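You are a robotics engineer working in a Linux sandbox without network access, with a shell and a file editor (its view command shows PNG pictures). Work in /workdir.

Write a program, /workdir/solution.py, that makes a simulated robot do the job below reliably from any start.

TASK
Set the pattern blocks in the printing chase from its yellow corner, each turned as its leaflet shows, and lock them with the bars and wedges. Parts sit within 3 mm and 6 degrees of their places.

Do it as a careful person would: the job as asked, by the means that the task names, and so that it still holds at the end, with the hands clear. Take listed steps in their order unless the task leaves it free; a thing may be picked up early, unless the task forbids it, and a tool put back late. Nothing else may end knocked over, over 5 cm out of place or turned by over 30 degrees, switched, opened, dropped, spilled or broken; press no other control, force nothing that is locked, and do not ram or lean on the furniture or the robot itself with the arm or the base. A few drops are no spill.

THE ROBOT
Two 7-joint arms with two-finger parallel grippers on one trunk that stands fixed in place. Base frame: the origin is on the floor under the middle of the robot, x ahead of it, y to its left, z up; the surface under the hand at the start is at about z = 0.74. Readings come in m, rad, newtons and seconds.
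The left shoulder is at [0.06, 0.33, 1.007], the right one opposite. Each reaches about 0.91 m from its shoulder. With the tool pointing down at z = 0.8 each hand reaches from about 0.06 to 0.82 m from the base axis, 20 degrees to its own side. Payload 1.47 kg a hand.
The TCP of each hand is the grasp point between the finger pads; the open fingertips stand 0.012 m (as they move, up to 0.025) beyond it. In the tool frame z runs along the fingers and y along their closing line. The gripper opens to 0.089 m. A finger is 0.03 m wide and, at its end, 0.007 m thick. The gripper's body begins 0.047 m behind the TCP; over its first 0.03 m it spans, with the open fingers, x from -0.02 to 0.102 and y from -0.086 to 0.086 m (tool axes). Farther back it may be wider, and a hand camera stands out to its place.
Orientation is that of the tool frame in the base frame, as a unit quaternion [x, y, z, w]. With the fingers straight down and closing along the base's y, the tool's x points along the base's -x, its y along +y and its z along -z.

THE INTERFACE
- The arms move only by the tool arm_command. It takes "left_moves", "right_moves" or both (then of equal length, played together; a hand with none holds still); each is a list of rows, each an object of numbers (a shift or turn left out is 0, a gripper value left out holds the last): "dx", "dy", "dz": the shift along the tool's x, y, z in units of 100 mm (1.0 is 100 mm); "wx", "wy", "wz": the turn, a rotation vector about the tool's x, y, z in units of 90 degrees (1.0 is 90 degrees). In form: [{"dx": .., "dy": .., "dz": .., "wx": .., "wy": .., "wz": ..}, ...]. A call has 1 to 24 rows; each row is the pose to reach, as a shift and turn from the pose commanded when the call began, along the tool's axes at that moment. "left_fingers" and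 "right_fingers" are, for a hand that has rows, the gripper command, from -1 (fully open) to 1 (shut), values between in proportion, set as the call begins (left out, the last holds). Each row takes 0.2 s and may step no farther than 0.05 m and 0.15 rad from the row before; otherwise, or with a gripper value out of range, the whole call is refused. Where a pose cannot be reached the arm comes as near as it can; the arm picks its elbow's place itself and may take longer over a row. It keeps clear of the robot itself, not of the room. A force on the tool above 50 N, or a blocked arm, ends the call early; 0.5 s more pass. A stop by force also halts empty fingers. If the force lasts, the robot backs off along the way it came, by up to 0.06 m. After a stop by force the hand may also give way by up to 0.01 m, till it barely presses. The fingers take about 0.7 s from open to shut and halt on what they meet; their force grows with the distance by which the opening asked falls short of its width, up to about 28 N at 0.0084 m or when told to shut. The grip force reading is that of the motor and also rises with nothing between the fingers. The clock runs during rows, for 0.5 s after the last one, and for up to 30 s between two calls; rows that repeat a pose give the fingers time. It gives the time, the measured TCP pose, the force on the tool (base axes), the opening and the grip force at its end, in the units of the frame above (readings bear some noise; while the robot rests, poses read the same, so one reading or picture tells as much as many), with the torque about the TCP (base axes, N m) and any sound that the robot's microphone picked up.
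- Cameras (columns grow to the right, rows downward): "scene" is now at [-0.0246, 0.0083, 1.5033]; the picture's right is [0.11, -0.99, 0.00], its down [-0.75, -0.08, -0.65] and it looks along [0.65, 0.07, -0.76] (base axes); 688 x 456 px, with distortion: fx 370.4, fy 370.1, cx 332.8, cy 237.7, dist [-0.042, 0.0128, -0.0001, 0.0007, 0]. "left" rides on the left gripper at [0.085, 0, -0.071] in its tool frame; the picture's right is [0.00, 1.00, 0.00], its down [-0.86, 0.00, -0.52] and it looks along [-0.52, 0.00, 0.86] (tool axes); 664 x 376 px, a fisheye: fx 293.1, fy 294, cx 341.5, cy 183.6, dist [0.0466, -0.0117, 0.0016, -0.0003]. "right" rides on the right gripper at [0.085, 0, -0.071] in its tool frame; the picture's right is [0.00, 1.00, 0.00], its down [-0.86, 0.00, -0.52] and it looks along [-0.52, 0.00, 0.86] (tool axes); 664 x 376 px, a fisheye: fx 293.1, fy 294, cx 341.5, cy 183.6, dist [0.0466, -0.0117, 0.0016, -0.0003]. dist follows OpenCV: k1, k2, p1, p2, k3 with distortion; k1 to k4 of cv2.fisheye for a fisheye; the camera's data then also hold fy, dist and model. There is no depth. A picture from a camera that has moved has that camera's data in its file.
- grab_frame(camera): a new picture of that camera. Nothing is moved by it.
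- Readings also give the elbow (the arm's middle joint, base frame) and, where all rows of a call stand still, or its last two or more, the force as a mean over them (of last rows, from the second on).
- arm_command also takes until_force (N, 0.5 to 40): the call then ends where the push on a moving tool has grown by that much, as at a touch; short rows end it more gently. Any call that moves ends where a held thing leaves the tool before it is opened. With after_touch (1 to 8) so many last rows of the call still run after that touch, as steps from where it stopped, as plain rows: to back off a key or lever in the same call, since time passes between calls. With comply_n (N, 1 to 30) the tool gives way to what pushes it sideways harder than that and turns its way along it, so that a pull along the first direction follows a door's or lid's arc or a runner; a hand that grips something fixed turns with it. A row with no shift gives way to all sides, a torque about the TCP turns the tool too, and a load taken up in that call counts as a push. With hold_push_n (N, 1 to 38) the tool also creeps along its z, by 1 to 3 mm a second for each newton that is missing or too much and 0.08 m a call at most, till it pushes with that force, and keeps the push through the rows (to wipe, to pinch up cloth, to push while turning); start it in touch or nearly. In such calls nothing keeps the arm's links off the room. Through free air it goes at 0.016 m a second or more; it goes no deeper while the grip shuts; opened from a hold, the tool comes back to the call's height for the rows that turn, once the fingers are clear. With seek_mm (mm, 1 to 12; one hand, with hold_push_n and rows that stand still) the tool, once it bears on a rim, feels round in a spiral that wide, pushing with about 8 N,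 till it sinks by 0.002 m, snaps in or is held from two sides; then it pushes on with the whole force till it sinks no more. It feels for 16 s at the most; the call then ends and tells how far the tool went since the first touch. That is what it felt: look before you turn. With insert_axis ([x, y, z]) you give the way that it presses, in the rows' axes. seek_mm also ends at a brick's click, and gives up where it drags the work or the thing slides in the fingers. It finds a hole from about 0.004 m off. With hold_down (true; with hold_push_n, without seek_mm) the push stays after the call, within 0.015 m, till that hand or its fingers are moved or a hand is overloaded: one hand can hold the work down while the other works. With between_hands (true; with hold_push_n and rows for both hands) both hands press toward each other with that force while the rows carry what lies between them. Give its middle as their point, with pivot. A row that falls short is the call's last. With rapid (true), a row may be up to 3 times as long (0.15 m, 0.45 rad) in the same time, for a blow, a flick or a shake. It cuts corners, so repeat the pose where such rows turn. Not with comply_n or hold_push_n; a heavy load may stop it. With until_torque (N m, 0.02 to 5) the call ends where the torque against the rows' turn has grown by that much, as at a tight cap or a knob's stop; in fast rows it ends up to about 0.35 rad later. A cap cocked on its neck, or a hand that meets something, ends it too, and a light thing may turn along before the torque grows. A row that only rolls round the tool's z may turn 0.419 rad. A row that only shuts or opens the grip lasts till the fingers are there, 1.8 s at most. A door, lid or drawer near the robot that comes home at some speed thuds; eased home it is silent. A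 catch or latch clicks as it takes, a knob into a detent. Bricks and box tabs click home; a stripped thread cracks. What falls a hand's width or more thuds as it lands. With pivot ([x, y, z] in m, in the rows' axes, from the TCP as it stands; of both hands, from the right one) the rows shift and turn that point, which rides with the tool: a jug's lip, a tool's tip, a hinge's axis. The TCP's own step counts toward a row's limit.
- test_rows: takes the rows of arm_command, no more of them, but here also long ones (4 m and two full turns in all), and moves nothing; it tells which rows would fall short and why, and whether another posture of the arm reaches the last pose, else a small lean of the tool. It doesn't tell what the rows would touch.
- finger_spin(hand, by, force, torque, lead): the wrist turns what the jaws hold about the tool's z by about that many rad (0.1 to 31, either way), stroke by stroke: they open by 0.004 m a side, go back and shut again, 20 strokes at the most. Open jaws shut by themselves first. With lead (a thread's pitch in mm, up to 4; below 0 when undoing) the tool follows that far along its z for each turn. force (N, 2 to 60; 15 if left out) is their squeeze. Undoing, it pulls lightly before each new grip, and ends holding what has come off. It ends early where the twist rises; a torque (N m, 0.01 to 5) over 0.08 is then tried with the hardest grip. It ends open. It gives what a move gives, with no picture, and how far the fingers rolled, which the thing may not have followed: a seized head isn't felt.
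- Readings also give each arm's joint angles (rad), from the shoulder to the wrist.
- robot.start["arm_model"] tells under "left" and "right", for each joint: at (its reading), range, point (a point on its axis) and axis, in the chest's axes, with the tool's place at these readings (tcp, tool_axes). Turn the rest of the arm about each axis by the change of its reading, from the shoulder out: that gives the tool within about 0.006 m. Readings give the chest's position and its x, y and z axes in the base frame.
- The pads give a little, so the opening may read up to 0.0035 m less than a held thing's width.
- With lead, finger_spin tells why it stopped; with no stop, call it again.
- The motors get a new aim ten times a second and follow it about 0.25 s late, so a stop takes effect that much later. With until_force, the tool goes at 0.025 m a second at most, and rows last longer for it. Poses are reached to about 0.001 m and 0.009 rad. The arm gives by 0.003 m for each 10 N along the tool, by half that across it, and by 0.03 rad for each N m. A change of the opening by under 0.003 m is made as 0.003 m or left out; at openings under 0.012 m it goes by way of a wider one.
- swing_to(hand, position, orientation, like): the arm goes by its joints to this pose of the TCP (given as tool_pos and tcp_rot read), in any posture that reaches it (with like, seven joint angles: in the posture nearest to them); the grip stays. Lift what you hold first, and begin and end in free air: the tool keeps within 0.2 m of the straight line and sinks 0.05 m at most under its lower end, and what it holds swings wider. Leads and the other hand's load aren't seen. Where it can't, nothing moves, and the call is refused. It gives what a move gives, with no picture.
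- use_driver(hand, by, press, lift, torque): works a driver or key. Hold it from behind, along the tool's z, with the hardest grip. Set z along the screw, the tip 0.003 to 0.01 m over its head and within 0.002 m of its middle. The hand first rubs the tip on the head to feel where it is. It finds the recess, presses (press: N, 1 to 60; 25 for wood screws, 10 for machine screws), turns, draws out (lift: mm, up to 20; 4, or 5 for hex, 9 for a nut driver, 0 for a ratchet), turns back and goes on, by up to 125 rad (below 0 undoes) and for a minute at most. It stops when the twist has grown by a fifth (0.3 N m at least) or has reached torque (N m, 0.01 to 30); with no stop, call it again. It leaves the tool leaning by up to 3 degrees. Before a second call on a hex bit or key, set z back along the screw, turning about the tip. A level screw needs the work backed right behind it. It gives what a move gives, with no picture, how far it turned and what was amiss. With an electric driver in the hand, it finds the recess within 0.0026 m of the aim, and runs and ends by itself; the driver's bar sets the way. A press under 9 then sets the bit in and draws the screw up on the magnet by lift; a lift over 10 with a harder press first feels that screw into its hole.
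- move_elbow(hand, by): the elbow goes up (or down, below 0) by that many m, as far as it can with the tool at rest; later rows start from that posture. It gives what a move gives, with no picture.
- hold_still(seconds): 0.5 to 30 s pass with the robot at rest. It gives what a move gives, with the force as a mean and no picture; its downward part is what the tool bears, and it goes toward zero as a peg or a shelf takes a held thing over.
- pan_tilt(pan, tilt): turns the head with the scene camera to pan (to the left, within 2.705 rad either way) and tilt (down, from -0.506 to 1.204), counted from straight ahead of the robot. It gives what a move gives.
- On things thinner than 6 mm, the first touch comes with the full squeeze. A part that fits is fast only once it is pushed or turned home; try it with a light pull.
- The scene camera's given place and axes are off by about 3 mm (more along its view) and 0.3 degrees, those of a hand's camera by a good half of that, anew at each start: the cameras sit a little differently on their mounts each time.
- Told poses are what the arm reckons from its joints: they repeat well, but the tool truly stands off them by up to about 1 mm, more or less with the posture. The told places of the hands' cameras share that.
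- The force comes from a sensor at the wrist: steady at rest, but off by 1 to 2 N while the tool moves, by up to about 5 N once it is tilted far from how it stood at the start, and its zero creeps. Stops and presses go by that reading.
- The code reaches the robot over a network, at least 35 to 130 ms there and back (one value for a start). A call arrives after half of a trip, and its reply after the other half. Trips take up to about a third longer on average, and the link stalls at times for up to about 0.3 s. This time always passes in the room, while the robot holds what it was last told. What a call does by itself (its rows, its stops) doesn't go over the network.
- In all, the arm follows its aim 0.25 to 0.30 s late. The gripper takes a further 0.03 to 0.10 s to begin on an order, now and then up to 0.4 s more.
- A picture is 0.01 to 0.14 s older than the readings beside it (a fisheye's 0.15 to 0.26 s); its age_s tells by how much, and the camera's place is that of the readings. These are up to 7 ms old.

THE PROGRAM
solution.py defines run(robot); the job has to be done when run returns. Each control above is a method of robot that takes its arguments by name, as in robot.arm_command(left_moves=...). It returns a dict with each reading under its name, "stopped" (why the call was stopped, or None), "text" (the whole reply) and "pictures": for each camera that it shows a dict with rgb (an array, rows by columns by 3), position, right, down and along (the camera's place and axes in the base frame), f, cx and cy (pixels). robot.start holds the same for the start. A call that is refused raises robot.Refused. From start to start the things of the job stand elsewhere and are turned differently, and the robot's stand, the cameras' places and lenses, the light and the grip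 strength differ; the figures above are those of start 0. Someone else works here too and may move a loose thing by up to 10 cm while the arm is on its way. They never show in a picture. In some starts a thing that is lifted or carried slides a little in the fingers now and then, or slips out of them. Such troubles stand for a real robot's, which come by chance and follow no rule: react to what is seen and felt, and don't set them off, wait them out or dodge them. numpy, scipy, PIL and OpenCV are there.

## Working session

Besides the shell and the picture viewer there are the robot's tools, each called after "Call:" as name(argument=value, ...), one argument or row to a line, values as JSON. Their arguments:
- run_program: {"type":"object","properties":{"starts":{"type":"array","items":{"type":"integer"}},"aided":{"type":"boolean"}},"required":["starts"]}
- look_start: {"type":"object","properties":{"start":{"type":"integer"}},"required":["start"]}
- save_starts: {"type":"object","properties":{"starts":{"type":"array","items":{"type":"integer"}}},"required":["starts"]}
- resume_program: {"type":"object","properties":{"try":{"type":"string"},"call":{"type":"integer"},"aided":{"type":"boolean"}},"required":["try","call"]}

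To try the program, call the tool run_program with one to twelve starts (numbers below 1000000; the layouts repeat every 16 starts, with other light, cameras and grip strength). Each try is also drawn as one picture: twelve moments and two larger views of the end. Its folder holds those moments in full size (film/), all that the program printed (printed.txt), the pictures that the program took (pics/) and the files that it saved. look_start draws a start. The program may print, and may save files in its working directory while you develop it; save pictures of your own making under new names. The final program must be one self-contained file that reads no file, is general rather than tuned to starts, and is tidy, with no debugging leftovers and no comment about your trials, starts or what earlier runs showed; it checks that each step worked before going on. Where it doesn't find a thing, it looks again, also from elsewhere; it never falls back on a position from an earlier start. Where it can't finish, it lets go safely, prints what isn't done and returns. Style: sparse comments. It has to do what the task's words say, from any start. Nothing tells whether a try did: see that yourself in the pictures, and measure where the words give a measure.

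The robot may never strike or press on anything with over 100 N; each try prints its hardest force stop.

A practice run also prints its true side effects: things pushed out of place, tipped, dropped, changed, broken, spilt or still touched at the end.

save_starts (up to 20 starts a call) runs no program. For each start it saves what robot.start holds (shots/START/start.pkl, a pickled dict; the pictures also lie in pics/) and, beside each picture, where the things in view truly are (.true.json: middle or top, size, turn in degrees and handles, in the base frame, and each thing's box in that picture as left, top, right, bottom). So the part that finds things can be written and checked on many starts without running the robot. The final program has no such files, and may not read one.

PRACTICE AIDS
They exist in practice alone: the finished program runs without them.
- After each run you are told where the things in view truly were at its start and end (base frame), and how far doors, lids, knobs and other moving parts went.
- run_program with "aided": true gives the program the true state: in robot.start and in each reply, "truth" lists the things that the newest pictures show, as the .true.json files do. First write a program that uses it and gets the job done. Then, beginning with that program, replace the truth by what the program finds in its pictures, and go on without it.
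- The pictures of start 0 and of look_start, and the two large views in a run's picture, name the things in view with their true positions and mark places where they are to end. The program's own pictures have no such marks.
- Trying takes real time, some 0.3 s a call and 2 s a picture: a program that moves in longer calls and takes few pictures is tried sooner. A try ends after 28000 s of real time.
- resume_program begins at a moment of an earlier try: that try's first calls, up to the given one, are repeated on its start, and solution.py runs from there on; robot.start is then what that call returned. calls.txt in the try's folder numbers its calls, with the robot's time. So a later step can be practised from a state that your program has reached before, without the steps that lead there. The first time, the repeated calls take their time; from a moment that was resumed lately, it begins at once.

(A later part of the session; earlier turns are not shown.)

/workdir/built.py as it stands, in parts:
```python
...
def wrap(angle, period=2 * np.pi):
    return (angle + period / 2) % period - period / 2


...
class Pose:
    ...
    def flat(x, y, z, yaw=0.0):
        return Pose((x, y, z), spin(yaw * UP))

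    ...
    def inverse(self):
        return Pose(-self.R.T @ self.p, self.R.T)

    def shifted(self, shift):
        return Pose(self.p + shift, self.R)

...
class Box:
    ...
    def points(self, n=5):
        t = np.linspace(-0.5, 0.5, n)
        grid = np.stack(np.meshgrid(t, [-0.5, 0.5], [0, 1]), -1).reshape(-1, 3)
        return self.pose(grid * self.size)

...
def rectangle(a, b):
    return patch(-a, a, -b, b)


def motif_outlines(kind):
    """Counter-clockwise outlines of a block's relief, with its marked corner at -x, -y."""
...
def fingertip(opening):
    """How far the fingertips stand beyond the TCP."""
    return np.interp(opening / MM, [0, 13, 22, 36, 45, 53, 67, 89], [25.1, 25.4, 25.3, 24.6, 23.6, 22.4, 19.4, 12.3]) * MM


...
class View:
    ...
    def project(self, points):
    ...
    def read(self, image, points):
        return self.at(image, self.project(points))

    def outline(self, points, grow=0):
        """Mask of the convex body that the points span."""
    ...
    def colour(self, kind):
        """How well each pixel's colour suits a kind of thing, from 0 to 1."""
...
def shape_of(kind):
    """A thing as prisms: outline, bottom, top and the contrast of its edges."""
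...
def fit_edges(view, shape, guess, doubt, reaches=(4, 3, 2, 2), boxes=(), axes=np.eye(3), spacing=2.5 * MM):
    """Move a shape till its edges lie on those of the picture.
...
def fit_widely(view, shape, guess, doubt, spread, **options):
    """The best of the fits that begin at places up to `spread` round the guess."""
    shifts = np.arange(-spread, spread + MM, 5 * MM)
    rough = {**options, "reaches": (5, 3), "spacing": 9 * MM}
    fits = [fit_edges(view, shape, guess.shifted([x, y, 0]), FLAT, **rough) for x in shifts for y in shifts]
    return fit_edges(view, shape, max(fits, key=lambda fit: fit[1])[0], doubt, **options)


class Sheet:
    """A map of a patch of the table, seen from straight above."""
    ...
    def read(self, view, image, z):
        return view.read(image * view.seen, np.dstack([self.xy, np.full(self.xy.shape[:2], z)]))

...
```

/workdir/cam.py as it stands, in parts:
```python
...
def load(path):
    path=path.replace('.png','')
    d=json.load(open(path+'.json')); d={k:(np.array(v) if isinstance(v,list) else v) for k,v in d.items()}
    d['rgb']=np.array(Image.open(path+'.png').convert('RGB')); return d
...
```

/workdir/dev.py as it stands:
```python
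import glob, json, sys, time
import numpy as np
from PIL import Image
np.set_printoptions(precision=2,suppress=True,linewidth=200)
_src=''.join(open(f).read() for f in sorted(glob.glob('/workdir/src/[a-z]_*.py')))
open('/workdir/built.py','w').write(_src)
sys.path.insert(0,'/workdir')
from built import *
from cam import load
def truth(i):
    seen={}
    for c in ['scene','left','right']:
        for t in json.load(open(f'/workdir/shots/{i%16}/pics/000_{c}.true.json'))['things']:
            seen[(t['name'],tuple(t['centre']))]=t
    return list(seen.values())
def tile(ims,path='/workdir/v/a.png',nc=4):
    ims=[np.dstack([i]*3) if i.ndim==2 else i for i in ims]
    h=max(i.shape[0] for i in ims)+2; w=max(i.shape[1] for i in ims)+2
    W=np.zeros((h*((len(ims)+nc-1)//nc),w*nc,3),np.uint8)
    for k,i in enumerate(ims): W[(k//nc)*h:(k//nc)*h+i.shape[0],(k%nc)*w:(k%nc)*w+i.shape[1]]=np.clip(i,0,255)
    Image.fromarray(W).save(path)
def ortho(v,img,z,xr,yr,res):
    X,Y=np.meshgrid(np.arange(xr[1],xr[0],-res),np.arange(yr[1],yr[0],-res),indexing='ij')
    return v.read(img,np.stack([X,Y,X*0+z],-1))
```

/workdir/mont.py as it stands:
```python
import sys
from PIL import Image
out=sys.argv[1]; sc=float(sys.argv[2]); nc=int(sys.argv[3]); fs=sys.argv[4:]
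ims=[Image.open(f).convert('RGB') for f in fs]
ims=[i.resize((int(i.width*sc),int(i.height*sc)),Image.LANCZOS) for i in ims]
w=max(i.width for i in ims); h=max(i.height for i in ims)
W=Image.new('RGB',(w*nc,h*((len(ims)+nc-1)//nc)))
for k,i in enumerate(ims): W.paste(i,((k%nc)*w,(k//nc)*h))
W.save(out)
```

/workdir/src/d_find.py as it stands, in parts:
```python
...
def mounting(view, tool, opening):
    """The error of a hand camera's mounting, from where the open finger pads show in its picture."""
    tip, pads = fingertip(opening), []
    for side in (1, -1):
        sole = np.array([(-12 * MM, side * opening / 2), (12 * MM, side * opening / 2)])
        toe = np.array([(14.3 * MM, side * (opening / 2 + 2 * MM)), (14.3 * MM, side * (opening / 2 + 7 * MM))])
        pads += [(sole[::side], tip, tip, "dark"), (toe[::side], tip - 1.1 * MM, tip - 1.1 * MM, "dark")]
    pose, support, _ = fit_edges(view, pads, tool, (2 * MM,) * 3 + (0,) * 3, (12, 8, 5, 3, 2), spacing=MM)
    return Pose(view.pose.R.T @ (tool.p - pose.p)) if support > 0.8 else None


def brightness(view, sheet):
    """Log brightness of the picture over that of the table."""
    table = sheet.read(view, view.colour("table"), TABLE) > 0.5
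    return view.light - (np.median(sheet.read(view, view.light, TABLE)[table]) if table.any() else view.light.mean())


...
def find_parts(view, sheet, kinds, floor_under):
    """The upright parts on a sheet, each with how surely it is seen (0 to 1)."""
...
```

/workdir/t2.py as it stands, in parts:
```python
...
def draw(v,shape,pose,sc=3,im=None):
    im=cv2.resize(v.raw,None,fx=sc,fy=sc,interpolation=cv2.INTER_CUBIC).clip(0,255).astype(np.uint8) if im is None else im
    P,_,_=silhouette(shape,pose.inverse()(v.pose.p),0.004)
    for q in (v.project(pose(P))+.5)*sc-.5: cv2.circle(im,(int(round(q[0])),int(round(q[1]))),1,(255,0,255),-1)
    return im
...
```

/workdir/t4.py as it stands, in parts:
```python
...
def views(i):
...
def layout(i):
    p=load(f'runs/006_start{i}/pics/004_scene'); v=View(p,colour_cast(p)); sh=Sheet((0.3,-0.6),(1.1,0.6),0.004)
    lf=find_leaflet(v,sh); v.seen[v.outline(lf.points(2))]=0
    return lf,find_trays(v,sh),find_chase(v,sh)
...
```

```bash
cd /workdir && python3 - <<'EOF'
s=open('/workdir/src/d_find.py').read()
a=s.index('    tip, pads = fingertip(opening), []'); b=s.index('def brightness')
s=s[:a]+'''    tip, half, pads = fingertip(opening), opening / 2 + 0.8 * MM, []
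    for side in (1, -1):
        sole = np.array([(-12 * MM, side * half), (12 * MM, side * half)])
        toe = np.array([(14.3 * MM, side * (half + 2 * MM)), (14.3 * MM, side * (half + 6 * MM))])
        pads += [(sole[::side], tip, tip, "dark"), (toe[::side], tip - 1.1 * MM, tip - 1.1 * MM, "dark")]
    pose, support, _ = fit_edges(view, pads, tool, (2 * MM,) * 3 + (0,) * 3, (12, 8, 5, 3, 2), spacing=MM)
    return Pose(view.pose.R.T @ (tool.p - pose.p)) if support > 0.7 else None


'''+s[b:]
open('/workdir/src/d_find.py','w').write(s)
EOF
cat > t6.py <<'EOF'
from t4 import *
import pickle
res=[]
for i in range(1,9):
    lf,tr,ch=layout(i); V=views(i); T=truth(i)
    tc=[t for t in T if 'chase' in t['name']][0]
    ch2=fit_widely(V['left'][1],shape_of('chase'),ch,(.004,.004,.002,0,0,.05),0.02,spacing=0.004)[0]
    d=(ch2.p-ch.p)*[1,1,0]; lf.pose=lf.pose.shifted(d); print(i,'chase',(ch2.p-[*tc['centre'][:2],TABLE])*1000)
    tr=sorted([t.shifted(d) for t in tr],key=lambda t:-t.p[1])
    for k,s in enumerate(V):
        pose,sup,vis=fit_widely(V[s][0],shape_of('tray'),tr[k],FLAT,0.01,spacing=0.004); print('   tray',(pose.p-tr[k].p)*1000,round(pose.yaw/DEG,1),round(sup,2),round(vis,2)); tr[k]=pose
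    fl=lambda p: TRAY_FLOOR if any((np.abs(t.inverse()(p)[:2])<TRAY_HALF).all() for t in tr) else TABLE
    for s in V:
        for j,v in enumerate(V[s]):
            if j in (1,2): continue
            big=Box('x',lf.pose,lf.size+[0.02,0.02,0.0]); v.seen[v.outline(big.points(2))]=0
            v.seen[v.outline(Box('c',ch2,(0.21,0.21,0.021)).points(2))]=0
            c=v.pose.p; r=0.27 if j==0 else 0.18
            t0=time.time(); F=find_parts(v,Sheet(c[:2]-[r+.03,r],c[:2]+[r-.03,r],0.002),COUNT,fl); dt=time.time()-t0
            for b,sc,sup,vis in F:
                m=[t for t in T if b.kind in t['name'] and np.hypot(*(b.pose.p[:2]-t['centre'][:2]))<0.012]
                e=np.r_[(b.pose.p[:2]-m[0]['centre'][:2])*1000,wrap(b.pose.yaw-m[0]['yaw']*DEG)/DEG] if m else np.full(3,np.nan)
                ang=np.degrees(np.arctan2(np.linalg.norm((b.centre-c)[:2]),(c-b.centre)[2]))
                res.append((i,s,j,b.kind,b.pose.p,b.pose.yaw,sc,sup,vis,e,ang))
print(dt)
pickle.dump(res,open('v/res.pkl','wb'))
for kind in BLOCKS:
    for j in (0,3):
        R=[r for r in res if r[3]==kind and (r[2]==0)==(j==0) and not np.isnan(r[9][0]) and r[8]>0.9]
        E=np.array([r[9] for r in R]); print(kind,j,len(R),'mean',E.mean(0),'std',E.std(0),'max',np.abs(E).max(0),'score',np.percentile([r[6] for r in R],[0,5,50]),'sup',np.percentile([r[7] for r in R],[0,5,50]))
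    print('  false',[(r[0],r[1][0],r[2],r[4][:2].round(2).tolist(),round(float(r[6]),2),round(float(r[7]),2),round(float(r[8]),2)) for r in res if r[3]==kind and np.isnan(r[9][0])])
for r in res:
    if r[3] in ('bar','wedge'): print(r[0],r[1][0],r[2],r[3],(r[4]*1000).round(1),round(r[5]/DEG,1),np.array(r[6:9]),round(r[10]))
EOF
python3 t6.py | cut -c1-400
```

```text
1 chase [ 0.21  0.05 -0.69]
   tray [1.55 0.05 0.  ] 0.0 1.0 0.84
   tray [-3.13 -0.72  0.  ] -0.1 1.0 0.9
2 chase [-1.04  0.64  0.17]
   tray [ 0.53 -2.39  0.  ] -0.2 1.0 0.84
   tray [-3.93  1.46  0.  ] 0.0 1.0 0.9
3 chase [-1.08  2.02  0.03]
   tray [-2.78 -2.65  0.  ] -0.3 1.0 0.93
   tray [-2.5  -0.82  0.  ] -0.2 0.99 0.93
4 chase [ 1.22  2.18 -0.41]
   tray [-2.38  0.63  0.  ] 0.0 0.97 0.89
   tray [-1.06 -3.4   0.  ] -3.1 1.0 0.88
5 chase [-0.32  0.94  0.63]
   tray [-1.72 -0.94  0.  ] 1.5 1.0 0.82
   tray [0.22 1.12 0.  ] 0.1 1.0 0.9
6 chase [0.9  0.82 0.26]
   tray [-1.97 -2.47  0.  ] 0.1 1.0 0.94
   tray [0.35 0.56 0.  ] -0.0 1.0 0.93
7 chase [0.43 0.82 0.45]
   tray [-0.92 -1.63  0.  ] 1.6 0.98 0.89
   tray [ 0.51 -0.01  0.  ] -1.0 1.0 0.89
8 chase [-0.05  1.95  0.31]
   tray [-2.57 -4.11  0.  ] -0.1 1.0 0.83
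   tray [-0.31  0.53  0.  ] 0.2 1.0 0.9
0.4940812587738037
leaf 0 23 mean [0.3  0.29 0.37] std [ 1.04  1.29 52.5 ] max [  2.81   3.61 178.83] score [0.68 0.68 0.71] sup [0.6  0.67 0.79]
leaf 3 26 mean [-0.24 -0.22  0.08] std [0.85 0.97 0.6 ] max [1.87 2.05 1.67] score [0.65 0.75 0.78] sup [0.64 0.66 0.72]
  false [(3, 'r', 0, [0.63, -0.18], 0.73, 0.87, 1.0), (3, 'r', 3, [0.63, -0.18], 0.63, 0.77, 0.55), (3, 'r', 4, [0.63, -0.18], 0.83, 0.87, 1.0), (4, 'r', 0, [0.58, -0.25], 0.71, 0.85, 1.0), (6, 'r', 0, [0.62, -0.17], 0.41, 0.52, 0.49), (6, 'r', 3, [0.62, -0.18], 0.48, 0.23, 0.64), (6, 'r', 4, [0.61, -0.17], 0.78, 0.68, 1.0), (7, 'r', 0, [0.59, -0.24], 0.71, 0.79, 1.0)]
point 0 58 mean [ 0.67 -0.11 -0.09] std [1.08 1.05 0.35] max [2.82 2.41 0.89] score [0.79 0.81 0.83] sup [0.77 0.89 1.  ]
point 3 69 mean [ 0.06  0.12 -0.08] std [0.85 1.05 0.26] max [2.39 3.31 0.69] score [0.59 0.81 0.85] sup [0.74 0.88 1.  ]
  false [(2, 'r', 0, [0.57, -0.21], 0.67, 0.67, 0.83), (2, 'r', 3, [0.64, -0.19], 0.7, 0.96, 0.6), (8, 'r', 0, [0.57, -0.21], 0.64, 0.67, 0.77)]
ring 0 30 mean [ 0.37 -0.16  0.09] std [0.85 1.   0.61] max [2.54 2.42 1.05] score [0.66 0.68 0.7 ] sup [0.99 1.   1.  ]
ring 3 39 mean [ 0.19 -0.04  0.07] std [0.68 1.04 0.42] max [1.77 2.5  1.06] score [0.54 0.75 0.78] sup [0.9  0.94 1.  ]
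  false []
1 l 0 bar [632.5 432.3 746. ] -0.2 [0.7  0.99 0.97] 18
1 l 0 bar [656.7 432.4 746. ] 0.5 [0.56 0.8  1.  ] 17
1 l 0 bar [605.8 432.3 746. ] -0.1 [0.55 0.87 0.89] 20
1 l 0 bar [676.1 435.  746. ] 3.5 [0.46 0.41 1.  ] 17
1 l 0 bar [589.2 432.4 746. ] -0.2 [0.43 0.77 0.9 ] 22
1 l 0 wedge [678.9 485.9 740. ] 22.2 [0.51 0.99 1.  ] 25
1 l 4 bar [631.8 431.6 746. ] -0.1 [0.75 0.78 1.  ] 19
1 l 4 bar [609.8 431.8 746. ] -0.3 [0.6  0.78 1.  ] 24
1 l 4 bar [651.8 431.6 746. ] -0.0 [0.59 0.7  1.  ] 15
1 l 4 bar [589.1 431.9 746. ] -0.3 [0.48 0.65 1.  ] 28
1 l 4 bar [674.5 437.5 746. ] 0.0 [0.47 0.54 1.  ] 15
1 l 4 bar [567.9 432.1 746. ] -0.6 [0.37 0.55 0.88] 33
1 l 4 bar [697.4 431.  746. ] 177.9 [0.35 0.46 0.86] 14
1 l 4 wedge [678.4 485.4 740. ] 22.7 [0.54 0.97 1.  ] 27
1 r 0 bar [ 704.4 -359.4  740. ] 0.3 [0.82 0.87 1.  ] 13
1 r 0 bar [ 682.5 -359.5  740. ] 0.3 [0.66 0.67 1.  ] 11
1 r 0 bar [ 727.3 -359.2  740. ] 0.3 [0.63 0.63 1.  ] 15
1 r 0 bar [ 660.3 -359.6  740. ] 0.3 [0.53 0.53 1.  ] 11
1 r 0 bar [ 749.8 -359.   740. ] 0.4 [0.49 0.51 1.  ] 18
1 r 0 bar [ 638.1 -359.7  740. ] 0.2 [0.41 0.38 1.  ] 12
1 r 0 bar [ 772.8 -359.   740. ] 0.3 [0.36 0.4  1.  ] 21
1 r 3 bar [ 703.3 -358.   740. ] 0.4 [0.38 0.63 0.68] 33
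1 r 3 bar [ 726.5 -357.8  740. ] 0.5 [0.38 0.45 0.84] 31
1 r 3 bar [ 748.4 -357.6  740. ] 0.5 [0.36 0.32 0.96] 30
1 r 3 wedge [ 758.6 -308.3  746. ] 89.1 [0.77 0.9  1.  ] 18
1 r 3 wedge [ 758.6 -295.4  746. ] 89.9 [0.38 0.66 1.  ] 15
1 r 3 wedge [ 758.5 -322.   746. ] 90.0 [0.36 0.67 1.  ] 22
1 r 4 bar [ 704.1 -358.7  740. ] 0.7 [0.71 0.82 0.83] 13
1 r 4 bar [ 678.3 -359.   740. ] 0.7 [0.7 0.6 1. ] 9
1 r 4 bar [ 723.5 -358.5  740. ] 0.7 [0.55 0.68 0.7 ] 17
1 r 4 bar [ 655.4 -359.3  740. ] 0.8 [0.51 0.49 1.  ] 11
1 r 4 bar [ 743.7 -358.3  740. ] 0.5 [0.41 0.67 0.57] 22
1 r 4 bar [ 632.4 -359.5  740. ] 0.6 [0.38 0.37 1.  ] 16
2 l 0 bar [632.6 434.1 746. ] -0.4 [0.64 0.98 0.96] 18
2 l 0 bar [653.  433.9 746. ] -0.3 [0.5  0.85 1.  ] 17
2 l 0 bar [604.5 434.3 746. ] -0.4 [0.49 0.83 0.88] 20
2 l 0 bar [675.1 433.8 746. ] -0.2 [0.41 0.8  1.  ] 17
2 l 0 bar [590.1 434.4 746. ] -0.4 [0.4  0.75 0.85] 22
2 l 0 wedge [758.9 483.3 740. ] 48.8 [0.72 0.92 1.  ] 29
2 l 0 wedge [748.3 470.2 740. ] 51.6 [0.36 0.55 1.  ] 26
2 l 0 wedge [763.6 488.8 740. ] 49.0 [0.36 0.8  1.  ] 30
2 l 4 bar [631.4 433.  746. ] -0.2 [0.72 0.88 1.  ] 19
2 l 4 bar [608.  433.1 746. ] -0.3 [0.59 0.78 1.  ] 24
2 l 4 bar [652.8 433.  746. ] -0.1 [0.56 0.68 1.  ] 15
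2 l 4 bar [588.6 433.2 746. ] -0.4 [0.48 0.62 1.  ] 28
2 l 4 bar [675.7 433.2 746. ] 0.2 [0.43 0.56 1.  ] 14
2 l 4 bar [566.3 433.3 746. ] -0.3 [0.36 0.63 0.9 ] 33
2 l 4 wedge [751.6 476.7 740. ] 61.6 [0.48 0.35 0.65] 32
2 r 0 bar [ 632.9 -312.7  746. ] 0.6 [0.85 0.8  1.  ] 7
2 r 0 bar [ 654.8 -312.   746. ] -0.3 [0.67 0.63 1.  ] 4
2 r 0 bar [ 605.3 -313.2  746. ] -0.2 [0.67 0.66 1.  ] 12
2 r 0 bar [ 676.9 -312.2  746. ] -0.2 [0.54 0.42 1.  ] 3
2 r 0 bar [ 589.4 -313.1  746. ] -0.3 [0.53 0.57 1.  ] 15
2 r 0 bar [ 701.5 -312.1  746. ] 1.3 [0.41 0.44 1.  ] 7
2 r 0 bar [ 566.  -312.7  746. ] 1.3 [0.4  0.49 1.  ] 19
2 r 0 wedge [ 779.6 -363.6  740. ] 29.9 [0.62 0.8  1.  ] 23
2 r 3 bar [ 632.4 -313.3  746. ] -0.2 [0.39 1.   0.56] 38
2 r 3 bar [ 653.8 -313.3  746. ] -0.1 [0.39 0.78 0.69] 34
2 r 3 wedge [ 779.9 -364.1  740. ] 29.9 [0.56 0.84 1.  ] 33
2 r 4 bar [ 633. -312.  746.] -0.0 [0.82 0.97 1.  ] 14
2 r 4 bar [ 609.1 -312.1  746. ] -0.0 [0.64 0.85 1.  ] 21
2 r 4 bar [ 653.3 -312.1  746. ] 0.0 [0.64 0.75 1.  ] 8
2 r 4 bar [ 590.  -312.1  746. ] -0.0 [0.52 0.7  1.  ] 26
2 r 4 bar [ 676.3 -312.1  746. ] 0.1 [0.51 0.64 0.93] 6
2 r 4 bar [ 567.3 -312.1  746. ] 0.1 [0.4  0.64 0.87] 31
2 r 4 bar [ 698.6 -312.   746. ] 0.0 [0.39 0.52 0.82] 10
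3 l 0 bar [680.9 384.7 746. ] -0.1 [0.84 0.76 1.  ] 9
3 l 0 bar [701.5 384.6 746. ] 0.1 [0.66 0.56 1.  ] 10
3 l 0 bar [652.2 384.8 746. ] -0.1 [0.66 0.62 1.  ] 9
3 l 0 bar [725.6 384.7 746. ] 0.3 [0.53 0.4  1.  ] 13
3 l 0 bar [636.2 384.8 746. ] -0.3 [0.53 0.51 1.  ] 11
3 l 0 bar [747.7 387.7 746. ] 4.2 [0.4  0.36 1.  ] 17
3 l 0 bar [614.2 385.  746. ] -0.5 [0.4  0.38 1.  ] 13
3 l 0 wedge [733.  437.8 740. ] 49.7 [0.56 0.86 1.  ] 21
3 l 3 wedge [733.2 437.6 740. ] 50.8 [0.44 0.89 1.  ] 39
3 l 4 bar [681.8 383.3 746. ] -0.2 [0.85 0.98 0.93] 3
3 l 4 bar [655.1 383.5 746. ] -0.3 [0.66 0.8  1.  ] 7
3 l 4 bar [701.5 383.3 746. ] -0.1 [0.66 0.89 0.81] 9
3 l 4 bar [636.  383.6 746. ] -0.4 [0.53 0.58 1.  ] 13
3 l 4 bar [723.9 383.2 746. ] 0.0 [0.53 0.82 0.66] 15
3 l 4 bar [746.6 383.3 746. ] 0.1 [0.4  0.83 0.51] 22
3 l 4 bar [616.1 383.7 746. ] -0.4 [0.4  0.47 1.  ] 19
3 l 4 wedge [732.6 436.7 740. ] 52.2 [0.63 0.88 1.  ] 22
3 r 0 bar [ 683.7 -370.5  746. ] -0.3 [0.79 0.6  1.  ] 13
3 r 0 bar [ 657.8 -370.3  746. ] -0.3 [0.63 0.53 1.  ] 13
3 r 0 bar [ 707.2 -370.7  746. ] -0.3 [0.62 0.47 1.  ] 14
3 r 0 bar [ 641.7 -370.3  746. ] -0.3 [0.51 0.46 1.  ] 14
3 r 0 bar [ 728.1 -370.8  746. ] -0.3 [0.5  0.46 1.  ] 16
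3 r 0 bar [ 619.9 -370.2  746. ] -0.3 [0.38 0.38 1.  ] 16
3 r 0 bar [ 750.5 -370.8  746. ] -0.3 [0.37 0.53 1.  ] 19
3 r 0 wedge [ 696.7 -403.8  740. ] 13.4 [0.64 0.87 1.  ] 19
3 r 3 wedge [ 696.1 -401.3  740. ] 13.5 [0.36 0.86 1.  ] 42
3 r 4 bar [ 683.8 -365.8  746. ] -0.2 [0.85 0.77 0.93] 12
3 r 4 bar [ 656.9 -365.7  746. ] -0.2 [0.68 0.7  1.  ] 13
3 r 4 bar [ 704.8 -365.9  746. ] -0.2 [0.66 0.7  0.82] 15
3 r 4 bar [ 639.3 -365.6  746. ] -0.2 [0.54 0.56 1.  ] 16
3 r 4 bar [ 724.  -365.9  746. ] -0.3 [0.53 0.68 0.7 ] 19
3 r 4 bar [ 616.1 -365.5  746. ] -0.2 [0.41 0.46 1.  ] 21
3 r 4 bar [ 746.7 -366.   746. ] -0.3 [0.4  0.67 0.54] 24
3 r 4 wedge [ 695.6 -402.1  740. ] 13.5 [0.59 0.95 1.  ] 22
4 l 0 bar [562.1 376.6 740. ] 3.4 [0.72 0.83 1.  ] 20
4 l 0 bar [582.2 377.7 740. ] 3.5 [0.57 0.74 1.  ] 17
4 l 0 bar [538.6 375.2 740. ] 3.6 [0.55 0.74 1.  ] 24
4 l 0 bar [514.2 373.6 740. ] 3.7 [0.46 0.61 0.89] 27
4 l 0 bar [607.3 379.2 740. ] 3.1 [0.45 0.71 1.  ] 13
4 l 0 wedge [738.6 292.1 746. ] 86.2 [0.67 0.75 1.  ] 15
4 l 3 wedge [737.7 290.1 746. ] 87.5 [0.8  0.72 1.  ] 6
4 l 3 wedge [738.2 305.1 746. ] 89.5 [0.41 0.45 1.  ] 8
4 l 3 wedge [736.9 273.7 746. ] 87.0 [0.36 0.5  1.  ] 8
4 l 4 bar [559.6 376.6 740. ] 3.3 [0.7  0.9  0.85] 32
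4 l 4 bar [580.2 377.8 740. ] 3.3 [0.66 0.76 1.  ] 27
4 l 4 bar [539.  375.4 740. ] 3.4 [0.53 0.82 0.71] 36
4 l 4 bar [604.8 379.2 740. ] 3.2 [0.48 0.77 1.  ] 21
4 l 4 bar [514.5 374.1 740. ] 3.2 [0.42 0.82 0.55] 41
4 l 4 bar [628.  380.4 740. ] 3.1 [0.36 0.71 1.  ] 15
4 l 4 wedge [737.4 292.  746. ] 87.2 [0.38 0.93 1.  ] 33
4 r 0 bar [ 664.8 -437.1  746. ] 174.4 [0.35 0.47 0.85] 24
4 r 0 bar [ 626.2 -435.   746. ] 174.5 [0.35 0.45 0.64] 25
4 r 0 wedge [ 726.3 -410.2  746. ] 94.9 [0.63 0.76 1.  ] 22
4 r 3 wedge [ 726.3 -409.1  746. ] 94.5 [0.66 0.83 1.  ] 42
4 r 3 wedge [ 725.1 -392.2  746. ] 92.7 [0.39 0.43 1.  ] 39
4 r 3 wedge [ 727.6 -423.6  746. ] 96.9 [0.37 0.66 1.  ] 44
4 r 4 wedge [ 726.2 -409.3  746. ] 97.0 [0.65 0.87 1.  ] 28
4 r 4 wedge [ 727.8 -423.8  746. ] 96.3 [0.37 0.54 1.  ] 31
5 l 0 bar [623.7 437.2 746. ] 1.4 [0.76 0.94 0.85] 20
5 l 0 bar [646.9 439.9 746. ] 4.8 [0.64 0.45 0.97] 19
5 l 0 bar [597.8 436.6 746. ] 1.3 [0.6  0.82 0.8 ] 22
5 l 0 bar [669.3 440.8 746. ] 4.3 [0.5  0.37 1.  ] 19
5 l 0 bar [581.6 436.3 746. ] 1.1 [0.47 0.63 0.79] 24
5 l 0 bar [694.  441.5 746. ] 4.8 [0.39 0.47 1.  ] 19
5 l 0 bar [560.2 435.9 746. ] 1.1 [0.35 0.47 0.79] 26
5 l 0 wedge [757.5 391.9 746. ] 100.1 [0.65 0.52 1.  ] 19
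5 l 0 wedge [760.4 377.6 746. ] 103.0 [0.36 0.37 1.  ] 18
5 l 3 wedge [751.6 388.8 746. ] 100.9 [0.7  0.72 1.  ] 30
5 l 3 wedge [750.  397.1 746. ] 101.1 [0.4  0.54 1.  ] 32
5 l 3 wedge [754.7 373.4 746. ] 101.6 [0.37 0.4  1.  ] 26
5 l 4 bar [623.7 436.6 746. ] 1.3 [0.82 0.84 1.  ] 22
5 l 4 bar [602.  436.1 746. ] 1.3 [0.65 0.78 1.  ] 26
5 l 4 bar [645.9 439.1 746. ] 4.4 [0.64 0.35 1.  ] 18
5 l 4 bar [581.6 435.7 746. ] 1.2 [0.53 0.6  0.93] 31
5 l 4 bar [669.8 439.8 746. ] 4.5 [0.52 0.33 1.  ] 16
5 l 4 bar [559.9 435.3 746. ] 1.1 [0.4  0.51 0.83] 35
5 l 4 bar [689.2 440.1 746. ] 4.4 [0.38 0.35 0.92] 17
5 r 0 bar [ 633.6 -312.2  746. ] 0.3 [0.86 0.75 1.  ] 7
5 r 0 bar [ 605.6 -312.5  746. ] 0.7 [0.68 0.76 1.  ] 12
5 r 0 bar [ 656.3 -312.   746. ] 0.1 [0.67 0.71 1.  ] 3
5 r 0 bar [ 589.  -312.8  746. ] 0.9 [0.54 0.6  1.  ] 15
5 r 0 bar [ 676.4 -312.   746. ] -0.1 [0.54 0.61 1.  ] 2
5 r 0 bar [ 565.8 -313.2  746. ] 1.3 [0.41 0.46 1.  ] 19
5 r 0 bar [ 700.8 -312.1  746. ] -0.2 [0.4  0.57 1.  ] 6
5 r 0 wedge [ 784.1 -366.   740. ] 30.6 [0.47 0.93 1.  ] 23
5 r 3 bar [ 632.3 -313.2  746. ] 0.0 [0.46 0.81 0.58] 38
5 r 3 bar [ 650.1 -313.2  746. ] 0.2 [0.46 0.65 0.68] 34
5 r 3 bar [ 607.6 -313.2  746. ] 0.0 [0.35 0.69 0.49] 42
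5 r 3 wedge [ 784.2 -365.4  740. ] 30.7 [0.53 0.92 1.  ] 33
5 r 4 bar [ 632.8 -312.6  746. ] 0.1 [0.83 0.81 1.  ] 14
5 r 4 bar [ 609.5 -312.6  746. ] 0.2 [0.67 0.74 1.  ] 21
5 r 4 bar [ 653.6 -312.5  746. ] 0.1 [0.66 0.68 1.  ] 9
5 r 4 bar [ 590.4 -312.7  746. ] 0.2 [0.54 0.62 1.  ] 26
5 r 4 bar [ 676.  -312.5  746. ] -0.0 [0.53 0.57 0.93] 6
5 r 4 bar [ 567.5 -312.7  746. ] 0.0 [0.41 0.61 0.87] 32
5 r 4 bar [ 696.1 -312.6  746. ] -0.1 [0.4  0.52 0.85] 9
6 l 0 bar [625.3 436.1 740. ] 2.8 [0.78 0.97 1.  ] 18
6 l 0 bar [600.5 434.9 740. ] 2.8 [0.63 0.76 0.97] 20
6 l 0 bar [648.5 437.3 740. ] 2.8 [0.61 0.75 1.  ] 17
6 l 0 bar [670.6 438.3 740. ] 2.8 [0.48 0.63 1.  ] 17
6 l 0 bar [581.7 434.  740. ] 2.9 [0.48 0.62 0.98] 22
6 l 0 bar [560.7 432.9 740. ] 2.9 [0.37 0.47 0.97] 24
6 l 0 bar [693.7 439.4 740. ] 2.8 [0.36 0.49 1.  ] 18
6 l 0 wedge [788.6 358.2 746. ] 54.9 [0.61 0.57 1.  ] 22
6 l 3 wedge [786.9 357.8 746. ] 56.9 [0.76 0.67 1.  ] 22
6 l 3 wedge [795.5 372.  746. ] 59.0 [0.39 0.49 1.  ] 27
6 l 4 bar [624.4 435.7 740. ] 2.8 [0.79 0.92 1.  ] 20
6 l 4 bar [601.7 434.6 740. ] 2.9 [0.62 0.77 1.  ] 24
6 l 4 bar [649.9 436.9 740. ] 2.7 [0.58 0.72 1.  ] 15
6 l 4 bar [582.  433.6 740. ] 3.0 [0.52 0.62 1.  ] 28
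6 l 4 bar [671.4 437.9 740. ] 2.6 [0.48 0.58 1.  ] 14
6 l 4 bar [559.6 432.4 740. ] 3.1 [0.4  0.53 0.89] 33
6 r 0 bar [ 683.7 -370.3  746. ] -0.0 [0.78 0.58 1.  ] 13
6 r 0 bar [ 705.  -370.4  746. ] -0.1 [0.62 0.49 1.  ] 14
6 r 0 bar [ 653.9 -370.3  746. ] -0.0 [0.61 0.51 1.  ] 13
6 r 0 bar [ 731.6 -370.5  746. ] -0.2 [0.49 0.5  1.  ] 17
6 r 0 bar [ 639.8 -370.3  746. ] -0.1 [0.49 0.43 1.  ] 14
6 r 0 bar [ 621.6 -370.3  746. ] -0.1 [0.37 0.39 1.  ] 16
6 r 0 bar [ 750.5 -370.5  746. ] -0.1 [0.37 0.54 1.  ] 19
6 r 0 wedge [ 802.5 -354.9  746. ] 62.7 [0.66 1.   1.  ] 25
6 r 0 wedge [ 809.4 -342.1  746. ] 61.0 [0.35 0.67 1.  ] 25
6 r 3 wedge [ 801.  -353.4  746. ] 63.5 [0.63 0.91 1.  ] 33
6 r 3 wedge [ 808.3 -338.9  746. ] 62.9 [0.35 0.59 1.  ] 31
6 r 4 bar [ 683.1 -366.6  746. ] -0.0 [0.78 0.77 0.93] 12
6 r 4 bar [ 656.5 -366.6  746. ] -0.0 [0.62 0.68 1.  ] 13
6 r 4 bar [ 703.2 -366.6  746. ] -0.1 [0.61 0.68 0.82] 15
6 r 4 bar [ 634.7 -366.6  746. ] -0.0 [0.5  0.53 1.  ] 17
6 r 4 bar [ 724.9 -366.6  746. ] -0.0 [0.48 0.67 0.68] 19
6 r 4 bar [ 614.7 -366.6  746. ] -0.1 [0.38 0.43 1.  ] 22
6 r 4 bar [ 746.3 -366.7  746. ] -0.1 [0.36 0.67 0.54] 24
7 l 0 bar [621.9 335.3 746. ] 1.6 [0.81 0.96 1.  ] 9
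7 l 0 bar [594.7 334.6 746. ] 1.6 [0.65 0.83 1.  ] 14
7 l 0 bar [645.5 336.  746. ] 1.4 [0.64 0.73 1.  ] 5
7 l 0 bar [580.8 334.2 746. ] 1.5 [0.54 0.73 1.  ] 16
7 l 0 bar [668.9 336.6 746. ] 1.6 [0.51 0.65 1.  ] 1
7 l 0 bar [558.2 333.6 746. ] 1.6 [0.4 0.6 1. ] 20
7 l 0 bar [690.7 337.4 746. ] 1.9 [0.39 0.6  1.  ] 4
7 l 0 wedge [661.  214.2 746. ] 141.1 [0.69 0.88 1.  ] 23
7 l 3 bar [631.7 334.8 746. ] 1.2 [0.55 0.81 0.79] 37
7 l 3 bar [661.6 340.9 746. ] 1.5 [0.55 0.71 0.88] 31
7 l 3 bar [612.9 334.4 746. ] 1.3 [0.51 0.9  0.67] 40
7 l 3 bar [683.3 338.3 746. ] 4.5 [0.37 0.38 1.  ] 26
7 l 3 bar [589.2 332.5 746. ] 7.7 [0.36 0.35 0.51] 44
7 l 4 bar [621.4 335.8 746. ] 1.8 [0.73 0.8  0.85] 24
7 l 4 bar [599.6 335.1 746. ] 1.6 [0.58 0.69 0.85] 28
7 l 4 bar [640.8 336.4 746. ] 1.9 [0.58 0.63 0.88] 20
7 l 4 bar [665.3 337.2 746. ] 1.9 [0.49 0.52 0.96] 17
7 l 4 bar [577.5 334.5 746. ] 1.6 [0.47 0.61 0.78] 33
7 l 4 bar [684.2 337.9 746. ] 2.1 [0.36 0.45 0.93] 17
7 l 4 bar [555.1 333.9 746. ] 1.6 [0.35 0.58 0.67] 37
7 l 4 wedge [660.4 215.3 746. ] 141.4 [0.55 0.78 1.  ] 45
7 r 0 bar [ 628.2 -425.3  746. ] -0.7 [0.41 1.   0.67] 24
7 r 0 bar [ 653.5 -427.6  746. ] -3.6 [0.41 0.45 0.81] 23
7 r 0 bar [ 667.1 -428.   746. ] -3.6 [0.41 0.44 0.88] 23
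7 r 0 wedge [ 744.  -416.4  746. ] 99.6 [0.35 0.76 1.  ] 24
7 r 3 wedge [ 743.2 -415.2  746. ] 99.7 [0.7  0.86 1.  ] 43
7 r 3 wedge [ 739.6 -394.3  746. ] 99.9 [0.36 0.53 1.  ] 39
7 r 4 bar [ 671.5 -428.2  746. ] 175.3 [0.37 0.35 0.9 ] 29
7 r 4 bar [ 633.1 -426.5  746. ] 178.9 [0.37 0.5  0.68] 31
7 r 4 wedge [ 743.1 -415.2  746. ] 99.2 [0.53 0.93 1.  ] 31
7 r 4 wedge [ 744.7 -424.8  746. ] 100.2 [0.36 0.67 1.  ] 33
8 l 0 bar [631.9 438.7 746. ] -0.1 [0.78 0.65 0.86] 19
8 l 0 bar [653.7 438.7 746. ] 0.0 [0.62 0.55 0.95] 18
8 l 0 bar [604.8 439.1 746. ] -0.7 [0.61 0.6  0.77] 21
8 l 0 bar [678.  438.7 746. ] 0.0 [0.5  0.67 1.  ] 18
8 l 0 bar [591.  439.3 746. ] -0.7 [0.49 0.46 0.75] 23
8 l 0 bar [700.1 438.7 746. ] -179.9 [0.38 0.67 1.  ] 19
8 l 0 bar [565.9 433.5 746. ] 5.9 [0.36 0.25 0.83] 25
8 l 0 wedge [763.7 429.6 746. ] 97.5 [0.52 0.71 1.  ] 23
8 l 4 bar [630.1 434.9 746. ] -3.2 [0.86 0.42 1.  ] 20
8 l 4 bar [651.6 437.9 746. ] -0.2 [0.69 0.5  1.  ] 17
8 l 4 bar [609.1 438.  746. ] -0.2 [0.67 0.52 1.  ] 25
8 l 4 bar [672.1 435.1 746. ] 3.0 [0.56 0.39 1.  ] 14
8 l 4 bar [588.8 438.1 746. ] -0.1 [0.54 0.42 1.  ] 29
8 l 4 bar [695.7 437.8 746. ] -0.2 [0.42 0.58 0.88] 17
8 l 4 bar [565.2 438.2 746. ] -0.1 [0.4  0.41 0.88] 34
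8 r 0 bar [ 632.3 -313.   746. ] 0.4 [0.84 0.96 1.  ] 8
8 r 0 bar [ 656.3 -312.8  746. ] 0.6 [0.66 0.73 1.  ] 4
8 r 0 bar [ 605.3 -313.2  746. ] 0.1 [0.66 0.8  1.  ] 12
8 r 0 bar [ 675.2 -312.7  746. ] 0.7 [0.54 0.6  1.  ] 2
8 r 0 bar [ 593.3 -313.3  746. ] -0.1 [0.53 0.69 1.  ] 15
8 r 0 bar [ 700.2 -312.3  746. ] 0.7 [0.41 0.62 1.  ] 6
8 r 0 bar [ 565.7 -313.2  746. ] -0.1 [0.39 0.51 1.  ] 19
8 r 0 wedge [ 736.2 -270.8  746. ] 86.9 [0.57 0.73 1.  ] 13
8 r 3 bar [ 651.6 -312.3  746. ] 0.3 [0.49 0.83 0.68] 34
8 r 3 bar [ 632.4 -312.4  746. ] 0.3 [0.49 0.99 0.58] 38
8 r 3 bar [ 670.5 -312.2  746. ] 0.4 [0.38 0.69 0.78] 31
8 r 3 bar [ 606.8 -312.6  746. ] 0.3 [0.37 0.86 0.48] 42
8 r 3 wedge [ 738.1 -268.2  746. ] 88.0 [0.73 0.59 1.  ] 8
8 r 3 wedge [ 736.3 -283.7  746. ] 86.5 [0.37 0.22 1.  ] 12
8 r 3 wedge [ 739.6 -253.4  746. ] 84.3 [0.35 0.26 1.  ] 5
8 r 4 bar [ 632.  -313.2  746. ] 0.0 [0.84 0.86 1.  ] 15
8 r 4 bar [ 609.2 -313.2  746. ] 0.1 [0.67 0.79 1.  ] 21
8 r 4 bar [ 653.6 -313.2  746. ] -0.0 [0.66 0.7  1.  ] 9
8 r 4 bar [ 589.3 -313.2  746. ] 0.1 [0.54 0.62 1.  ] 27
8 r 4 bar [ 676.5 -313.2  746. ] 0.0 [0.54 0.6  0.93] 6
8 r 4 bar [ 566.5 -313.3  746. ] -0.0 [0.41 0.6  0.85] 32
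8 r 4 bar [ 697.9 -313.3  746. ] -0.1 [0.4  0.48 0.85] 9
8 r 4 wedge [ 736.1 -271.3  746. ] 86.6 [0.51 0.72 1.  ] 26
```

```bash
cd /workdir && cat > t7.py <<'EOF'
from t4 import *
import pickle
res=pickle.load(open('v/res.pkl','rb'))
ims=[]
VV={}
for i,s,j,kind in [(3,'right',0,'bar'),(8,'left',4,'bar'),(4,'right',0,'bar'),(5,'left',0,'wedge'),(8,'right',3,'wedge'),(7,'right',0,'wedge'),(6,'left',0,'wedge'),(1,'left',0,'wedge')]:
    if i not in VV: VV[i]=views(i)
    v=VV[i][s][j]; r=[r for r in res if r[:4]==(i,s,j,kind)][0]
    pose=Pose.flat(*r[4],r[5]); c=v.project(pose([0,0,0.012])); sc=2 if kind=='bar' else 5; h=(200//sc if kind=='bar' else 26); w=(50 if kind=='bar' else 20)*1
    w=45 if kind=='bar' else 24
    im=draw(v,shape_of(kind),pose,sc); cl=cv2.resize(v.colour(kind)*255,None,fx=sc,fy=sc)
    sl=np.s_[max(0,int((c[1]-h)*sc)):int((c[1]+h)*sc),int((c[0]-w)*sc):int((c[0]+w)*sc)]
    ims+= [im[sl],cl[sl]]
tile(ims,nc=8)
# mean ortho of each motif
acc={k:[] for k in BLOCKS}
for r in res:
    if r[3] in BLOCKS and r[2]>0 and r[10]<14 and r[8]>0.99 and abs(r[9][2])<3:
        if r[0] not in VV: VV[r[0]]=views(r[0])
        v=VV[r[0]][r[1]][r[2]]; pose=Pose.flat(*r[4],r[5]); g=np.arange(-22,22.01,0.1)*MM; X,Y=np.meshgrid(g,g[::-1])
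        acc[r[3]].append(v.read(v.rgb,pose(np.dstack([X,Y,X*0+0.0272]))))
ims=[]
for k in BLOCKS:
    im=np.mean(acc[k],0).clip(0,255).astype(np.uint8).copy(); print(k,len(acc[k]))
    for o in motif_outlines(k)+[rectangle(.018,.018)]: cv2.polylines(im,[np.round(np.stack([o[:,0]/MM+22,22-o[:,1]/MM],1)*10).astype(np.int32)],True,(255,255,255),1)
    ims.append(im)
np.save('v/leaf.npy',np.mean(acc['leaf'],0))
tile(ims,'v/b.png',3)
EOF
python3 t7.py; python3 mont.py v/m.png 1 1 v/a.png v/b.png
```

```text
leaf 0
numpy/_core/fromnumeric.py:3860: RuntimeWarning: Mean of empty slice.
  return _methods._mean(a, axis=axis, dtype=dtype,
numpy/_core/_methods.py:144: RuntimeWarning: invalid value encountered in scalar divide
  ret = ret.dtype.type(ret / rcount)
/workdir/t7.py:24: RuntimeWarning: invalid value encountered in cast
  im=np.mean(acc[k],0).clip(0,255).astype(np.uint8).copy(); print(k,len(acc[k]))
Traceback (most recent call last):
  File "/workdir/t7.py", line 25, in <module>
    for o in motif_outlines(k)+[rectangle(.018,.018)]: cv2.polylines(im,[np.round(np.stack([o[:,0]/MM+22,22-o[:,1]/MM],1)*10).astype(np.int32)],True,(255,255,255),1)
                                                       ~~~~~~~~~~~~~^^^^^^^^^^^^^^^^^^^^^^^^^^^^^^^^^^^^^^^^^^^^^^^^^^^^^^^^^^^^^^^^^^^^^^^^^^^^^^^^^^^^^^^^^^^^^^^^^
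cv2.error: OpenCV(4.12.0) :-1: error: (-5:Bad argument) in function 'polylines'
> Overload resolution failed:
>  - img is not a numpy array, neither a scalar
>  - Expected Ptr<cv::UMat> for argument 'img'
```

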